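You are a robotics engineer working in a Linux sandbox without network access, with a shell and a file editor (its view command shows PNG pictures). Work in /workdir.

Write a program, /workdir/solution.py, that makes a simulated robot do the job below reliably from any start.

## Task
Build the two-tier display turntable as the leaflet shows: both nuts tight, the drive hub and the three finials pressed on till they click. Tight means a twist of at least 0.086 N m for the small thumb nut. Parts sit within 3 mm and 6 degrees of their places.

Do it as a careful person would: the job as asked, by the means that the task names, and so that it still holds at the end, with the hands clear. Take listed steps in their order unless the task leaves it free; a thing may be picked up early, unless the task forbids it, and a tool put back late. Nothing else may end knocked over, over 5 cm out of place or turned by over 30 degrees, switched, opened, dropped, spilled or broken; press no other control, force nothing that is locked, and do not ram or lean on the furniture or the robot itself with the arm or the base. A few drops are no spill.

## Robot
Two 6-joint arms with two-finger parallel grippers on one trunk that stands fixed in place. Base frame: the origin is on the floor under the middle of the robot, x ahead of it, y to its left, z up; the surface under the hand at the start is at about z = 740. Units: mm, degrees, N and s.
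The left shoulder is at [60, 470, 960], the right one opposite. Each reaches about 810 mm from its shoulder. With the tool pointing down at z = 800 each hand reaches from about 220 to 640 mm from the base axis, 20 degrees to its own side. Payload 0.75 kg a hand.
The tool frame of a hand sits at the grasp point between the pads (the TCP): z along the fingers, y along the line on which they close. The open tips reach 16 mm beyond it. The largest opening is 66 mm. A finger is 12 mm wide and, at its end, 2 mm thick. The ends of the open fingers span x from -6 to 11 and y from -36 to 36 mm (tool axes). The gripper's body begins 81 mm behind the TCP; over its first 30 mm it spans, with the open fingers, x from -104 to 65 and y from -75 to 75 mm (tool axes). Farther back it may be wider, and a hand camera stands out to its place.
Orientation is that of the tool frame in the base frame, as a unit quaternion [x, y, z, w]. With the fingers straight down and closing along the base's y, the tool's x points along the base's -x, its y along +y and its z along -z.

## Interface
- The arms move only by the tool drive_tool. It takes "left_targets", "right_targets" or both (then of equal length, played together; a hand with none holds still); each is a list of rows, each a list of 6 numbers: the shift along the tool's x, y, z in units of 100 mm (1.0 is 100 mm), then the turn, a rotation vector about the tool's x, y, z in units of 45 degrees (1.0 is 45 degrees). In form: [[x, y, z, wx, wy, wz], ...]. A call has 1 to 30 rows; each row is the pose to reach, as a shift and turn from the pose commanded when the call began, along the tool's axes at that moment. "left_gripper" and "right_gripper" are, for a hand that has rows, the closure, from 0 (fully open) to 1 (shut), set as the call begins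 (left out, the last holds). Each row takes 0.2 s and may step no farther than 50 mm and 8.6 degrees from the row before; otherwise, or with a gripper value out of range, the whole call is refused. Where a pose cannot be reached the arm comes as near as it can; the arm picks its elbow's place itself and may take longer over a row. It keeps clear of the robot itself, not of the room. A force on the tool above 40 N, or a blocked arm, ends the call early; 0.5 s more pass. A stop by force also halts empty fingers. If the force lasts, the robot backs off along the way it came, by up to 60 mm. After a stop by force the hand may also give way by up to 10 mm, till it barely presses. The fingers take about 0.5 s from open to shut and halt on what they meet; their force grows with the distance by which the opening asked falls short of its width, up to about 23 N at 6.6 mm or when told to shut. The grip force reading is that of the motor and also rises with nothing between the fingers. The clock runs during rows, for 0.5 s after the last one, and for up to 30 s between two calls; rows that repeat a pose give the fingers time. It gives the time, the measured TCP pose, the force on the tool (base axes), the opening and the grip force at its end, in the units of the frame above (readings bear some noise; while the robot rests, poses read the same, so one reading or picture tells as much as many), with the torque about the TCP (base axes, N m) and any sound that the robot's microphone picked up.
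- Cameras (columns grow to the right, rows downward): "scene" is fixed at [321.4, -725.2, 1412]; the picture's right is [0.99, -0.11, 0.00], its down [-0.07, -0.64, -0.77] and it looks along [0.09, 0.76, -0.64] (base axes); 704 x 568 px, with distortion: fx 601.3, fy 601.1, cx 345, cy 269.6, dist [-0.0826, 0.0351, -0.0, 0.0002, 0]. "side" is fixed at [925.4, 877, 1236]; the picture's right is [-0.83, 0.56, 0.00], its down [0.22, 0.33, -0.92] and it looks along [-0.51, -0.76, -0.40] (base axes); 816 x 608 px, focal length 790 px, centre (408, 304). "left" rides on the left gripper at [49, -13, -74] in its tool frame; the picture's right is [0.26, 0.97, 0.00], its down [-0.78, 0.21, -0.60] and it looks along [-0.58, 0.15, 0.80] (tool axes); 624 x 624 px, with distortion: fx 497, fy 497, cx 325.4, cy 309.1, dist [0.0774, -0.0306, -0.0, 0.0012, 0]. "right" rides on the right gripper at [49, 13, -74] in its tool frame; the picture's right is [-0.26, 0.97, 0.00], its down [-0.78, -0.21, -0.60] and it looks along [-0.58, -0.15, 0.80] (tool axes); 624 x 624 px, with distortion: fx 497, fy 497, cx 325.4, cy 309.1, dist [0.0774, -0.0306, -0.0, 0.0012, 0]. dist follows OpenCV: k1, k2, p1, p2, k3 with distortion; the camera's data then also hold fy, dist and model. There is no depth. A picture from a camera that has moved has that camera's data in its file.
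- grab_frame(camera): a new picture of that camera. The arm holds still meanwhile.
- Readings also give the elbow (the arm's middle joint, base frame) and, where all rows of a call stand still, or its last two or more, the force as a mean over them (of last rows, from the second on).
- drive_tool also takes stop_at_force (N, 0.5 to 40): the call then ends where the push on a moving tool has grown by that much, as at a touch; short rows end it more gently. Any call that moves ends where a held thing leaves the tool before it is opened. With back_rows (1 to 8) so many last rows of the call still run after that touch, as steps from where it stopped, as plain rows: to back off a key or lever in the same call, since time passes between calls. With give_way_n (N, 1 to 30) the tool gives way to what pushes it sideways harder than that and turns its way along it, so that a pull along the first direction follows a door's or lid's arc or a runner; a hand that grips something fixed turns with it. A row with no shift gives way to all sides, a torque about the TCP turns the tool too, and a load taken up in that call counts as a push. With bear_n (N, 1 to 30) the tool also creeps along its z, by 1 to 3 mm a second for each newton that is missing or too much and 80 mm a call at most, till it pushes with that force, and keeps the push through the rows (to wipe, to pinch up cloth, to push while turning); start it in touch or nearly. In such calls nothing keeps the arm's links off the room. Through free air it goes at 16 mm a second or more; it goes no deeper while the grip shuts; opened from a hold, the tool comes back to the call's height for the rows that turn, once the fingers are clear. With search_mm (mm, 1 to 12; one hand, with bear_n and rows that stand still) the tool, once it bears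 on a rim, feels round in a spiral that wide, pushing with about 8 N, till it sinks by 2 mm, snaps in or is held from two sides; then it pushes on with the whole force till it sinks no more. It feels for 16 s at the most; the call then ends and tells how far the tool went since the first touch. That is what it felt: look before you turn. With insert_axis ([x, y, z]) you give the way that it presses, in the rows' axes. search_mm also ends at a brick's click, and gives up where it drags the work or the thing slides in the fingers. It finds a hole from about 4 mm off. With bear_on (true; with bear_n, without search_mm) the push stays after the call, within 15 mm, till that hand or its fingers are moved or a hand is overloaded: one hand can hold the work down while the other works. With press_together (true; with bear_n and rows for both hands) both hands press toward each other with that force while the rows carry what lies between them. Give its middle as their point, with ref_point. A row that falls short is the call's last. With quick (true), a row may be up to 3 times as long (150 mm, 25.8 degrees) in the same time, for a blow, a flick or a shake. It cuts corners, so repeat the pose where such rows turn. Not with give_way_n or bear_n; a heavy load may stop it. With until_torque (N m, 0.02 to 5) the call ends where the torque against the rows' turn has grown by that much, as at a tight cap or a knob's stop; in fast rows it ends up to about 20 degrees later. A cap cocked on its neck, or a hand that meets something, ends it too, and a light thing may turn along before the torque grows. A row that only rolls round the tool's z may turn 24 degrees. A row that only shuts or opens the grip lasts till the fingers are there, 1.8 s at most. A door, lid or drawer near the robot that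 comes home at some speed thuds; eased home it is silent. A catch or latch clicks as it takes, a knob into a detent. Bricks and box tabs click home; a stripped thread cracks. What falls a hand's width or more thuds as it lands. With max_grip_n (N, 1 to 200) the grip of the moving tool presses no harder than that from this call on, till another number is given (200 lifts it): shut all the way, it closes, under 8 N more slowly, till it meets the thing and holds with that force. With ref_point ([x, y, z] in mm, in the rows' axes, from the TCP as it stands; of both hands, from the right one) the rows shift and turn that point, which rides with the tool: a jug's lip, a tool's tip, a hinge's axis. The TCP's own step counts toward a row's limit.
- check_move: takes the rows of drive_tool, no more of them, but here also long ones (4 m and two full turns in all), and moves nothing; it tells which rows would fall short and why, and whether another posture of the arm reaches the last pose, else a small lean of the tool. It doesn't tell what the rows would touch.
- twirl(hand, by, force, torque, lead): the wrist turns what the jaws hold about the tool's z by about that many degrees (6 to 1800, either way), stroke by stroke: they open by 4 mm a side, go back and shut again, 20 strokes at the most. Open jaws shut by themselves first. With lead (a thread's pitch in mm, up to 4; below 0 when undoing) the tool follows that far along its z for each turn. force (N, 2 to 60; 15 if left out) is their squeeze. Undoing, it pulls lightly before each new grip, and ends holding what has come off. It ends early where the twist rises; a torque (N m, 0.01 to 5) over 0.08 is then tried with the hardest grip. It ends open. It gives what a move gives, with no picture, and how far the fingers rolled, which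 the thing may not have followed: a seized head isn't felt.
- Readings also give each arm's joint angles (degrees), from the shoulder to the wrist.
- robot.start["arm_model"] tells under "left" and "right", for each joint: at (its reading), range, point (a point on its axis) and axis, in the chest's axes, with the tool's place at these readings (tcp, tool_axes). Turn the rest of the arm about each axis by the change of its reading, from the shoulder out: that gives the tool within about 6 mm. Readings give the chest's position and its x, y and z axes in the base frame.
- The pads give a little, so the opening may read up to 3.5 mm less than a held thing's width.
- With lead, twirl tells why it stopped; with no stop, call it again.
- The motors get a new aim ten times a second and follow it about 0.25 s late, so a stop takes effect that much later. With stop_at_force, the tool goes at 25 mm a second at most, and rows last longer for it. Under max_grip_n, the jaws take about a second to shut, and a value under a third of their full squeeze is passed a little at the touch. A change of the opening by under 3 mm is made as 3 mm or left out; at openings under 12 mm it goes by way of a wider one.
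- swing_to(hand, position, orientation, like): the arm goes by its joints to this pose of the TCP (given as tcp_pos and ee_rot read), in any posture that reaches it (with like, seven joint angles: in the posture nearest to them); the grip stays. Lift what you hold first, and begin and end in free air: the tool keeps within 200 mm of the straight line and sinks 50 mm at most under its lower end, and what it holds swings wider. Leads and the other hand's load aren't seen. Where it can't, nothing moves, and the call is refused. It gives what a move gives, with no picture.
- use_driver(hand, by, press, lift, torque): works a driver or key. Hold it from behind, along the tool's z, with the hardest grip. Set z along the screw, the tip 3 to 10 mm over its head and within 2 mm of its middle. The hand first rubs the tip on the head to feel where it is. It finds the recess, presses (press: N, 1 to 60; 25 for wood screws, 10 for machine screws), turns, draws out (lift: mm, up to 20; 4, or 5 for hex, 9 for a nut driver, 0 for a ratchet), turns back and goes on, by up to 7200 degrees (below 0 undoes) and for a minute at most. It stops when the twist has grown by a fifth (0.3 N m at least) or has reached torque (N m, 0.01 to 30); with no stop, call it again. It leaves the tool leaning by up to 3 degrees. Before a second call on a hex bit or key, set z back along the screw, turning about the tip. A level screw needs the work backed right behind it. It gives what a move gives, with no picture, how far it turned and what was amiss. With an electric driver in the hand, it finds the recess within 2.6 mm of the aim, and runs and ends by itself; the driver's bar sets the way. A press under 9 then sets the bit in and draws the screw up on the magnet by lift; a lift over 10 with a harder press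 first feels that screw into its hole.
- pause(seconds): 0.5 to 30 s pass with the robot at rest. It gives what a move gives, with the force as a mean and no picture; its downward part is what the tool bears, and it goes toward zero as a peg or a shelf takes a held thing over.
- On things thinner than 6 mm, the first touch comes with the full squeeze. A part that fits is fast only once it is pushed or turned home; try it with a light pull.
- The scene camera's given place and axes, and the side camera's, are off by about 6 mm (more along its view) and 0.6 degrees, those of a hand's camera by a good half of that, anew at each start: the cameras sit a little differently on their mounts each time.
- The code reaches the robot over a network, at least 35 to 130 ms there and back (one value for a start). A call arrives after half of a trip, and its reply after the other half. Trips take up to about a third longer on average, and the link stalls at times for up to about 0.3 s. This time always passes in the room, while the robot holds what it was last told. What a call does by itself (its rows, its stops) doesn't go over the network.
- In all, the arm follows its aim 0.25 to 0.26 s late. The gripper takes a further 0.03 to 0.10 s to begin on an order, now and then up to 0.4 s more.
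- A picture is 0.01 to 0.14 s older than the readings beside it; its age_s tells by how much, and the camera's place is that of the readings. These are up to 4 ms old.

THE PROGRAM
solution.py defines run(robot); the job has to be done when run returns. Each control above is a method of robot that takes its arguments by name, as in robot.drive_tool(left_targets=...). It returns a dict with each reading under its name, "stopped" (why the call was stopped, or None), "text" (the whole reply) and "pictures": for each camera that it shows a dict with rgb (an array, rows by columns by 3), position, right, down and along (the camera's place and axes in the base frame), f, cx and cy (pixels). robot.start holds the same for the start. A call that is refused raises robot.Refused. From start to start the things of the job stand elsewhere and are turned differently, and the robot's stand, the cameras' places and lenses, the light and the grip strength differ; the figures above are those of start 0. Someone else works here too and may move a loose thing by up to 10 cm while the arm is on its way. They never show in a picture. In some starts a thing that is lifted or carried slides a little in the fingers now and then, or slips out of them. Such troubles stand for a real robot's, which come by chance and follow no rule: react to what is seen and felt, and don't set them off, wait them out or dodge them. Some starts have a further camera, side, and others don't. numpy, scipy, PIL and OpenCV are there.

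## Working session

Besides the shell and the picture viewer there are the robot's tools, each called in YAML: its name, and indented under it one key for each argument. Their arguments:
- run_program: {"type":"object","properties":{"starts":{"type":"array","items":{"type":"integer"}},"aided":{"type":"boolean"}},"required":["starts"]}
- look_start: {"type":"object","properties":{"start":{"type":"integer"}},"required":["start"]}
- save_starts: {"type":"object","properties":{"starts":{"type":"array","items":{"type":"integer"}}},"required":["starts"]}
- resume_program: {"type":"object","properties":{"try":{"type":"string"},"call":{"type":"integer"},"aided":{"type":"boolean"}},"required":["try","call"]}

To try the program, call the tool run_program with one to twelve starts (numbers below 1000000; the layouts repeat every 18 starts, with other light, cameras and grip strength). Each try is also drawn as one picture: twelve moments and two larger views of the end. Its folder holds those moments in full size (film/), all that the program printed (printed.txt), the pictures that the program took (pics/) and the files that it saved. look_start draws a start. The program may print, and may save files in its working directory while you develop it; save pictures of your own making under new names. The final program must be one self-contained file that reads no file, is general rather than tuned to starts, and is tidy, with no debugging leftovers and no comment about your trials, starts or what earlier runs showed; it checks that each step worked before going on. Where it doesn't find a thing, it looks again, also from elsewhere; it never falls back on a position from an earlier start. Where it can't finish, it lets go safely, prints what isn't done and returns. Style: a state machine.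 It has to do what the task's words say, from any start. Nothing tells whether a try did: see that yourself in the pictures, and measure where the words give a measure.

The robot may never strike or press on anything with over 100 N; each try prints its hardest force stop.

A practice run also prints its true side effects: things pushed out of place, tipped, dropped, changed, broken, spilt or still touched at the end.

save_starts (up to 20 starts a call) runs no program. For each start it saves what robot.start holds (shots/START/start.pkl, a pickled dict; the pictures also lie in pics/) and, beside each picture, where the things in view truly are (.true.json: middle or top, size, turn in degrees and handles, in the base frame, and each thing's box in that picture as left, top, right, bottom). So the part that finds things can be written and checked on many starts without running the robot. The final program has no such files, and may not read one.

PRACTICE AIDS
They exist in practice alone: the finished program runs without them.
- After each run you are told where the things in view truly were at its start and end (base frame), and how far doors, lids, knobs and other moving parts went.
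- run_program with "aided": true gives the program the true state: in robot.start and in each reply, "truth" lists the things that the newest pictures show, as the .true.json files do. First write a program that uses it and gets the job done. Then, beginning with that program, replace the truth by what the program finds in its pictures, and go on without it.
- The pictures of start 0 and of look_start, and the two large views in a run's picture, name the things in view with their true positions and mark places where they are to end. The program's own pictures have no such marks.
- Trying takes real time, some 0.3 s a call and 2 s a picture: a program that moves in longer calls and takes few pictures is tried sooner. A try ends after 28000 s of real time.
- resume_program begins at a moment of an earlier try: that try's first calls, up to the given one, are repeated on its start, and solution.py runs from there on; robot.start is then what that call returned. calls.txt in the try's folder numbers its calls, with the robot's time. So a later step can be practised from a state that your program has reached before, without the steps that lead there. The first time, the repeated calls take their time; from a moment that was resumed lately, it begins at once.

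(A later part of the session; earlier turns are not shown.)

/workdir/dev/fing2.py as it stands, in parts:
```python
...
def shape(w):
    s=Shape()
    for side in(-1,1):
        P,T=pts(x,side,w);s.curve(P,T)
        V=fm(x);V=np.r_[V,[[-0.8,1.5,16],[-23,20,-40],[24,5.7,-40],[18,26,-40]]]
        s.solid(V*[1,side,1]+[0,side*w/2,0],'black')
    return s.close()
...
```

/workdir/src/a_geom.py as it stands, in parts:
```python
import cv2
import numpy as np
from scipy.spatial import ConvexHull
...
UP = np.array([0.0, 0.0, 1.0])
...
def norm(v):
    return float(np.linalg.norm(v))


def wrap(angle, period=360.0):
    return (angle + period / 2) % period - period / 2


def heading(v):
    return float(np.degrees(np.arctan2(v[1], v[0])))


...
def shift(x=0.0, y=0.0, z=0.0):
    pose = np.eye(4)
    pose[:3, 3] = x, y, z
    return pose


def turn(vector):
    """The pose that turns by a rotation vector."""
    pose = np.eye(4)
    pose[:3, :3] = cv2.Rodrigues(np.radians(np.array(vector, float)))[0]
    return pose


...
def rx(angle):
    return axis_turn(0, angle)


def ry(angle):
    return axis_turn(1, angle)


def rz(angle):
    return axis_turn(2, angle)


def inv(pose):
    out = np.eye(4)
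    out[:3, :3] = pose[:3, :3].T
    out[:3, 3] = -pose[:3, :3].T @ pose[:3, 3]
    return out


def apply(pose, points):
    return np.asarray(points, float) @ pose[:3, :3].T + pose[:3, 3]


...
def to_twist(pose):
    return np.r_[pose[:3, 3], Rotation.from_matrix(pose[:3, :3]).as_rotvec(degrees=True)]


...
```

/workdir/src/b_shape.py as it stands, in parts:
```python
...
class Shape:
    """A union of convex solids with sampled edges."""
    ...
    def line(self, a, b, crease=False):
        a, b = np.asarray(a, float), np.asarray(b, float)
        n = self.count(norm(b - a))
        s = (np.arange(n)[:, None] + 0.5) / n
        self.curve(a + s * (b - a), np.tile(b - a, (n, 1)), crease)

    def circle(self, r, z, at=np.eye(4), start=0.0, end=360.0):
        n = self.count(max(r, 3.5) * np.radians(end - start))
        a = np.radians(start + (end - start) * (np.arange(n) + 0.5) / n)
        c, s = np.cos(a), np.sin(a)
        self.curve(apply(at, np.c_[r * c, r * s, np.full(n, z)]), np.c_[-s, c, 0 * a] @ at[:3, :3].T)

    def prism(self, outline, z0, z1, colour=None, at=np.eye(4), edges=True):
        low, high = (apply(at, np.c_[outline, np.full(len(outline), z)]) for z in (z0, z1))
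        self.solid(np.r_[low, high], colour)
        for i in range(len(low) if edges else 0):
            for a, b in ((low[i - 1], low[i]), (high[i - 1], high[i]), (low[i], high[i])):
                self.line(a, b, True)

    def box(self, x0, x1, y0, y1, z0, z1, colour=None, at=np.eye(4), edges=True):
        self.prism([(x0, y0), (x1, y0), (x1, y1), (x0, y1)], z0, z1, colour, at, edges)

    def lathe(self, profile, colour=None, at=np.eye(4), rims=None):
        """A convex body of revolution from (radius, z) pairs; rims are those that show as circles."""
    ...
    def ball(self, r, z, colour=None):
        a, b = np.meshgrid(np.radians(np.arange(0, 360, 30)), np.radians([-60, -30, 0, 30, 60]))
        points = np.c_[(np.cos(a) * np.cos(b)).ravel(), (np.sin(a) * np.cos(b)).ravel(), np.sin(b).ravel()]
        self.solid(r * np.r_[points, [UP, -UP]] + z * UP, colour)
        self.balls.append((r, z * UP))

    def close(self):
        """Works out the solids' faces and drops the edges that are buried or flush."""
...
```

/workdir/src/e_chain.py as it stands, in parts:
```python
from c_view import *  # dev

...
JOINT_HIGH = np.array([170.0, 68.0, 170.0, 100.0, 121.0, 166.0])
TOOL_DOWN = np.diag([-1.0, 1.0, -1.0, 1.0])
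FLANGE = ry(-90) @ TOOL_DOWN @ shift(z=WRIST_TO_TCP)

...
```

```bash
cd /workdir; cat > src/d_parts.py <<'E'
from c_view import *  # dev

# ---------------------------------------------------------------------------
# The kit: the shape of each part, how it can lie, and how it can be held
# ---------------------------------------------------------------------------

TABLE_TOP = 740.0
PLATE = 11.5
MOTOR_AT, STUD_SPAN, STUD_TOP = -14.05, 28.85, 30.15
SOCKET_RADIUS, PILLAR_RADIUS = 68.1, 52.1
TOOL_DOWN = np.diag([-1.0, 1.0, -1.0, 1.0])
TIP = np.array([2.0, 0.0, 16.3])


def polar(r, angle):
    return r * np.cos(np.radians(angle)), r * np.sin(np.radians(angle))


def base_shape():
    s, outline = Shape(2.5), []
    for k in range(4):
        corner = rz(90 * k) @ shift(82.7, 82.7)
        s.circle(12.3, 0, corner, 0, 90)
        s.line(*apply(rz(90 * k), [(95, -82.7, 0), (95, 82.7, 0)]))
        outline += [apply(corner, (*polar(12.3, a), 0))[:2] for a in (0, 30, 60, 90)]
    s.prism(outline, -PLATE, 0, edges=False)
    wall = [(0, 0), (0, 6.73), (4, 7.93), (4, 0), (1.2, 7.93)]
    for k in range(4):
        for i, (a, b) in enumerate([(12.4, 9.4), (9.4, 12.4)] * 2):
            at = rz(45 + 90 * k) @ shift(SOCKET_RADIUS) @ rz(90 * i)
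            s.solid(apply(at, [(a + x, side * (b + x), z) for x, z in wall for side in (-1, 1)]), 'grey')
            for x, z in wall[:4]:
                s.line(*apply(at, [(a + x, -b - x, z), (a + x, b + x, z)]))
            s.line(*apply(at, [(a + 4, b + 4, 0), (a + 4, b + 4, 7.93)]))
    at, angles = shift(0, MOTOR_AT), np.linspace(-52.7, 232.7, 13)
    for a, b in zip(angles, angles[1:]):
        s.prism([polar(25.85, a), polar(30.9, a), polar(30.9, b), polar(25.85, b)], 0, 7.7, 'grey', at, False)
    for z in (0, 7.7):
        for r in (25.3, 30.9):
            s.circle(r, z, at, angles[0], angles[-1])
        for a in angles[[0, -1]]:
            s.line(*apply(at, [(*polar(25.3, a), z), (*polar(30.9, a), z)]))
    for side in (-1, 1):
        s.lathe([(3.4, 0), (3.4, 18.64)], None, at @ shift(side * STUD_SPAN), [1])
        s.lathe([(2.03, 18.64), (2.03, 28.4), (1.0, STUD_TOP)], None, at @ shift(side * STUD_SPAN), [2])
    return s.close()


def fence_shape():
    s = Shape()
    s.box(-108, 108, -108, 108, -PLATE, 0)
    return s.close()


def motor_shape():
    s = Shape(2)
    s.lathe([(24.67, 0), (24.67, 18.74)], 'green')
    s.lathe([(19.7, 18.74), (19.7, 18.94)], rims=[1])
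    ear = [(21, -8.7), (32.45, -5), (33.6, -2.5), (33.6, 2.5), (32.45, 5), (21, 8.7)]
    for at in (rz(0), rz(180)):
        s.circle(2.24, 19, at @ shift(STUD_SPAN))
        s.prism(ear, 18.2, 19, None, at, False)
        for a, b in zip(ear, ear[1:]):
            s.line(*apply(at, [(*a, 19), (*b, 19)]))
    s.lathe([(4.56, 18.74), (4.56, 23.3)], None, shift(0, -MOTOR_AT))
    s.lathe([(3.03, 23.3), (3.03, 34.1), (2.3, 34.9)], None, shift(0, -MOTOR_AT), [1])
    s.box(-13.57, 13.57, -29.7, -21.5, 0.3, 18.4)
    s.box(-11.8, 11.8, -40.15, -29.7, 3.4, 17.7)
    for side in (-1, 1):
        s.box(side * 3.2, side * 8, -47.1, -40.15, 10.1, 10.9)
    return s.close()


def nut_shape():
    s = Shape(1.0)
    s.lathe([(7.55, 0), (7.55, 11.8)], 'brass')
    for z in (0, 11.8):
        s.circle(2.33, z)
    return s.close()


def hub_shape():
    s = Shape(1.2)
    s.lathe([(14.04, 0), (14.04, 9.35)], 'red')
    s.lathe([(5, 9.35), (5, 13.6), (4, 14.64)], 'red', rims=[0, 2])
    s.circle(3.2, 0)
    for k in range(3):
        rib = [(-3, 9.35), (3, 9.35), (3, 11.3), (0.86, 14.63), (-0.86, 14.63), (-3, 11.3)]
        s.prism(rib, 3, 13.8, 'red', rz(120 * k + 90) @ rx(90))
    return s.close()


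def fork_shape(block, slot, top, colour):
    """Two slotted walls that take a roller's axle, which lies along x."""
    s = Shape(1.5)
    if block:
        s.box(-12, 12, -9, 9, 0, block, colour)
    for x in (-12, 6):
        s.box(x, x + 6, -9, 9, block, slot, colour)
        for side in (-1, 1):
            prong = np.array([(2.8, slot), (9, slot), (9, top), (4.8, top), (2.8, top - 2)]) * [side, 1]
            s.prism(prong, x, x + 6, colour, rz(90) @ rx(90))
    return s.close()


def roller_shape():
    s = Shape(1.5)
    s.lathe([(10.9, -5), (12, -3.9), (12, 3.9), (10.9, 5)], 'orange', rims=[0, 3])
    s.lathe([(2.5, -11.6), (2.5, 11.6)])
    for z in (-5, 5):
        s.circle(8.85, z)
    return s.close()


def platter_shape():
    s = Shape(2.5)
    s.lathe([(90, 0), (90, 6)], 'grey')
    s.lathe([(15, 6), (15, 25.2)], 'grey')
    s.lathe([(16, -7), (16, 0)], 'grey', rims=[0])
    for k in range(3):
        at = rz(120 * k) @ shift(PILLAR_RADIUS)
        s.lathe([(8.94, 6), (8.94, 19.5)], 'grey', at, [1])
        s.circle(5, 19.5, at)
    return s.close()


def pillar_shape():
    s = Shape(1.5)
    s.lathe([(4.5, 0), (4.5, 13.4)], rims=[0])
    s.lathe([(8, 13.4), (8, 63.4)])
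    s.lathe([(3.95, 63.4), (3.95, 74.4), (2.5, 77.7)], rims=[0, 2])
    return s.close()


def holder_shape():
    s = Shape(1.5)
    s.lathe([(12.4, 0), (12.4, 13)])
    return s.close()


def tier_shape():
    s = Shape(2.5)
    s.lathe([(66, 0), (66, 4.9)], 'grey')
    s.lathe([(16, 4.9), (16, 19.7)], 'grey')
    for k in range(3):
        s.circle(4.35, 4.9, rz(120 * k) @ shift(PILLAR_RADIUS))
    return s.close()


def finial_shape():
    s = Shape(1.0)
    s.lathe([(8.96, 0), (8.96, 10)], 'brass', rims=[0])
    s.ball(8.96, 10, 'brass')
    s.circle(4, 0)
    return s.close()


def finger_solids(width):
    blade = [(7.75, 0, 16.5), (-2, -0.14, 16.1), (7.56, 1.56, 17.06), (-2, 1.5, 16.3), (13.98, 15.62, -14.5),
             (-22.04, 5.58, -39.5), (-22, 22, -40), (21, 5, -40), (19, 26, -40)]
    root = [(x, y, z) for x, z in ((20, -36), (27.5, -43), (29, -52), (20, -66), (-22, -66), (-24, -40))
            for y in (4, 28)]
    return [(np.array(solid) + [0, width / 2, 0]) * [1, side, 1] for side in (-1, 1) for solid in (blade, root)]


@lru_cache(maxsize=None)
def finger_shape(width):
    s = Shape()
    for k, solid in enumerate(finger_solids(width)):
        s.solid(solid, 'black')
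        for a, b in ((0, 1), (1, 5), (2, 4)) if k % 2 == 0 else ():
            s.line(solid[a], solid[b])
    return s.close()


@lru_cache(maxsize=None)
def hand_points(width):
    """Points on the fingers, and points on the gripper's body with its cameras, in the tool frame."""
    fingers = []
    for blade in finger_solids(width)[::2]:
        sections = ([0, 2, 3, 1], [7, 8, 6, 5])
        for s in (0, 0.06, 0.14, 0.25, 0.4, 0.6, 0.8, 1.0, 1.25):
            ring = blade[sections[0]] * (1 - s) + blade[sections[1]] * s
            ring[1, 1] += np.sign(blade[8, 1]) * 4 * min(s, max(1 - s, 0))
            fingers += [ring, (ring + np.roll(ring, 1, 0)) / 2]
    body = [(x, y, z) for x in (-30, 0, 30) for y in np.arange(-75, 76, 15) for z in (-81, -111)]
    body += [(x, y, z) for x in (-104, -88, -72, -55) for y in (-25, -8, 8, 25) for z in (-81, -130)]
    body += [(49 + x, y, -74 + z) for x, z in ((17, 0), (12, 12), (0, 17), (-12, 12), (20, -30))
             for y in (-28, -14, 0, 14, 28)]
    return np.concatenate(fingers), np.array(body, float)


class Grasp:
    """The tool's pose in a part's frame, and the part's width between the fingers."""

    def __init__(self, centre, closing, pitch, depth, width, cost=0.0):
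        self.pose = shift(*centre) @ rz(closing) @ ry(pitch) @ TOOL_DOWN @ shift(*(depth * UP - TIP))
        self.width, self.cost = width, cost


def grasps(centre, closings, depths, width, steepest=180):
    pitches = [p for p in (*range(-45, 46, 5), *range(60, 301, 15)) if abs(wrap(p)) <= steepest]
    return [Grasp(centre, closing, pitch, depth, width, cost)
            for closing in closings for pitch in pitches for cost, depth in enumerate(depths)]


class Kind:
    """One kind of part. period is the turn about z that leaves it the same (0: any); flip is another such turn."""

    def __init__(self, name, shape, colour, period, rests=(), holds=(), flip=None, count=1, mass=0.02):
        self.name, self.shape, self.colour, self.period = name, shape, colour, period
        self.grasps, self.count, self.mass = list(holds), count, mass
        self.rests = [shift(z=-apply(r, shape.corners)[:, 2].min()) @ r for r in (np.eye(4), *rests)]
        self.flips = [np.eye(4)] + ([] if flip is None else [flip])
        self.symmetries = np.array([f @ rz(a) for f in self.flips for a in np.arange(0, 360, period or 15)])

    def nearest(self, pose, other):
        """Of the poses that look the same as pose, the one that is turned least from other."""
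        options = []
        for flip in self.flips:
            m = (inv(pose @ flip) @ other)[:2, :2]
            angle = heading((m[0, 0] + m[1, 1], m[1, 0] - m[0, 1]))
            options.append(pose @ flip @ rz(angle - wrap(angle, self.period) if self.period else angle))
        return max(options, key=lambda option: (option[:3, :3] * other[:3, :3]).sum())

    def miss(self, pose, goal):
        """How far a pose is from a goal, in mm and in degrees."""
        pose, centre = self.nearest(pose, goal), self.shape.centre
        return norm(apply(pose, centre) - apply(goal, centre)), norm(to_twist(inv(goal) @ pose)[3:])


BASE = Kind('base', base_shape(), None, 360)
FENCE = Kind('fence', fence_shape(), None, 90)
CRADLE = Kind('cradle', fork_shape(0, 10.85, 18.4, None), None, 180)
HOLDER = Kind('holder', holder_shape(), None, 0)
MOTOR = Kind('motor', motor_shape(), 'green', 360, [rx(-162), ry(80), ry(-80), rx(-90)],
             grasps((0, 0, 14), (52, -52, 128, -128), (4, 2), 49.3), mass=0.09)
NUT = Kind('nut', nut_shape(), 'brass', 0, [ry(90)], grasps((0, 0, 5.9), [0], (2.5, 1), 15.1),
           flip=shift(z=11.8) @ rx(180), count=2)
HUB = Kind('hub', hub_shape(), 'red', 120, [rx(180), ry(90)],
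           grasps((0, 0, 5), range(0, 120, 15), (2.5, 1), 28.1))
BRACKET = Kind('bracket', fork_shape(15.8, 27.4, 35, 'blue'), 'blue', 180, [rx(90), ry(90), rx(180)],
               grasps((0, 0, 18), [90], (5, 2), 24) + grasps((0, 0, 14), [0], (3, 0), 18), count=4)
ROLLER = Kind('roller', roller_shape(), 'orange', 0, [ry(90), ry(33)], grasps((0, 0, 0), [0], (5, 3), 24),
              flip=rx(180), count=4)
PLATTER = Kind('platter', platter_shape(), 'grey', 120, [],
               grasps((0, 0, 14), range(0, 120, 15), (5, 2), 30, 45), mass=0.2)
PILLAR = Kind('pillar', pillar_shape(), 'grey', 0, [ry(90)], grasps((0, 0, 50), [0], (5,), 16), count=3)
TIER = Kind('tier', tier_shape(), 'grey', 120, [], grasps((0, 0, 11), range(0, 120, 15), (3.5, 1), 32, 45), mass=0.09)
FINIAL = Kind('finial', finial_shape(), 'brass', 0, [ry(90), rx(180)], grasps((0, 0, 6), [0], (3, 1), 17.9), count=3)
ROLLER.rests = ROLLER.rests[1:]
E
python - <<'E'
s=open('/workdir/src/a_geom.py').read()
s=s.replace("import cv2\n","from functools import lru_cache\n\nimport cv2\n",1)
open('/workdir/src/a_geom.py','w').write(s)
s=open('/workdir/src/e_chain.py').read()
s=s.replace("from c_view import *","from d_parts import *").replace("TOOL_DOWN = np.diag([-1.0, 1.0, -1.0, 1.0])\n","")
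open('/workdir/src/e_chain.py','w').write(s)
E
export OMP_NUM_THREADS=1 OPENBLAS_NUM_THREADS=1; cd src; time python -c "
from d_parts import *
for k in (BASE,MOTOR,NUT,HUB,BRACKET,ROLLER,PLATTER,PILLAR,TIER,FINIAL): print(k.name,len(k.shape.edges),len(k.shape.faces),len(k.grasps),len(k.symmetries))
print([len(p) for p in hand_points(30)])
"; cat ../runs/010_start1/calls.txt | head -5 | cut -c1-300; cat ../runs/007_start1/solution.py
```

```text
base 1284 282 0 1
motor 539 128 288 1
nut 138 14 72 48
hub 407 64 576 3
bracket 396 46 144 2
roller 196 52 72 48
platter 673 104 304 3
pillar 119 54 36 24
tier 445 48 304 3
finial 81 86 72 24
[144, 123]
1 1.5 s swing_to
2 2.5 s drive_tool
3 4.7 s drive_tool
4 5.7 s drive_tool
5 7.9 s drive_tool
import sys; sys.path.insert(0,'/workdir/dev')
from kin import *
def run(robot):
    L=Arm(robot,'left');Rr=Arm(robot,'right')
    for A,P in((L,[560,250,960]),(Rr,[560,-300,960])):
        A.move(P,Ry(-35)@R0)
        for k,g in enumerate((0,0.2,0.4,0.55,0.7,0.85,1)):
            A.move(P,A.R,g=g,hold=4);snap(robot,A,f'fing_{A.h}_{k}')
    Rr.move([420,-80,950],Rz(90)@Ry(-50)@R0,g=0)
    for k,(yaw,g) in enumerate(((0,0.5),(45,0.5),(90,0.5),(-45,0.5),(-90,0.5))):
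        L.move([400,90,940],Rz(yaw-40)@R0,g=g,hold=3);Rr.pause(0.5);snap(robot,Rr,f'side_{k}')
    Rr.move([350,-300,1000],R0)
    L.move([400,90,940],R0,g=0)
    rng=np.random.default_rng(0);k=0
    T=np.array([485,95,765.])
    while k<36:
        p,R=view('left',T+rng.uniform(-15,15,3)*[1,1,0],rng.uniform(170,300),rng.uniform(-25,30),rng.uniform(-100,100),0.25)
        if dist('left',p,R)>595 or p[2]<850 or np.linalg.norm(Rot.from_matrix(R.T@L.R).as_rotvec())>1.6 or ik('left',p,R)[4]>115 or ik('left',p,R)[4]<25: continue
        L.move(p,R,hold=3);snap(robot,L,f'base_{k:02d}');k+=1
    P=np.array([470,110,840.]);R=radial('left',P,0)
    L.move(P,R,hold=3);snap(robot,L,f'base_{k:02d}');k+=1
    u=Rz(-41)@[1,0,0];v=Rz(49)@[1,0,0];w=np.array([0,0,1.])
    for d in (v*4,v*8,v*4,v*0,v*-4,v*0,u*8,u*0,u*-8,u*0,w*20,w*0):
        L.move(P+d,R,hold=3);snap(robot,L,f'base_{k:02d}');k+=1
    for d in (Rz(3),Rz(0),Rz(-3),Rz(0)):
        L.move(P,R@d,hold=3);snap(robot,L,f'base_{k:02d}');k+=1
    L.move([300,300,1000],R0)
    n=0
    while n<16:
        p,R=view('right',T+rng.uniform(-15,15,3)*[1,1,0],rng.uniform(200,330),rng.uniform(0,35),rng.uniform(-60,60),0.25)
        if dist('right',p,R)>595 or p[2]<880 or np.linalg.norm(Rot.from_matrix(R.T@Rr.R).as_rotvec())>1.9 or ik('right',p,R)[4]<25: continue
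        Rr.move(p,R,hold=3);snap(robot,Rr,f'base_{k:02d}');k+=1;n+=1
real	0m0.352s
user	0m0.304s
sys	0m0.048s
```

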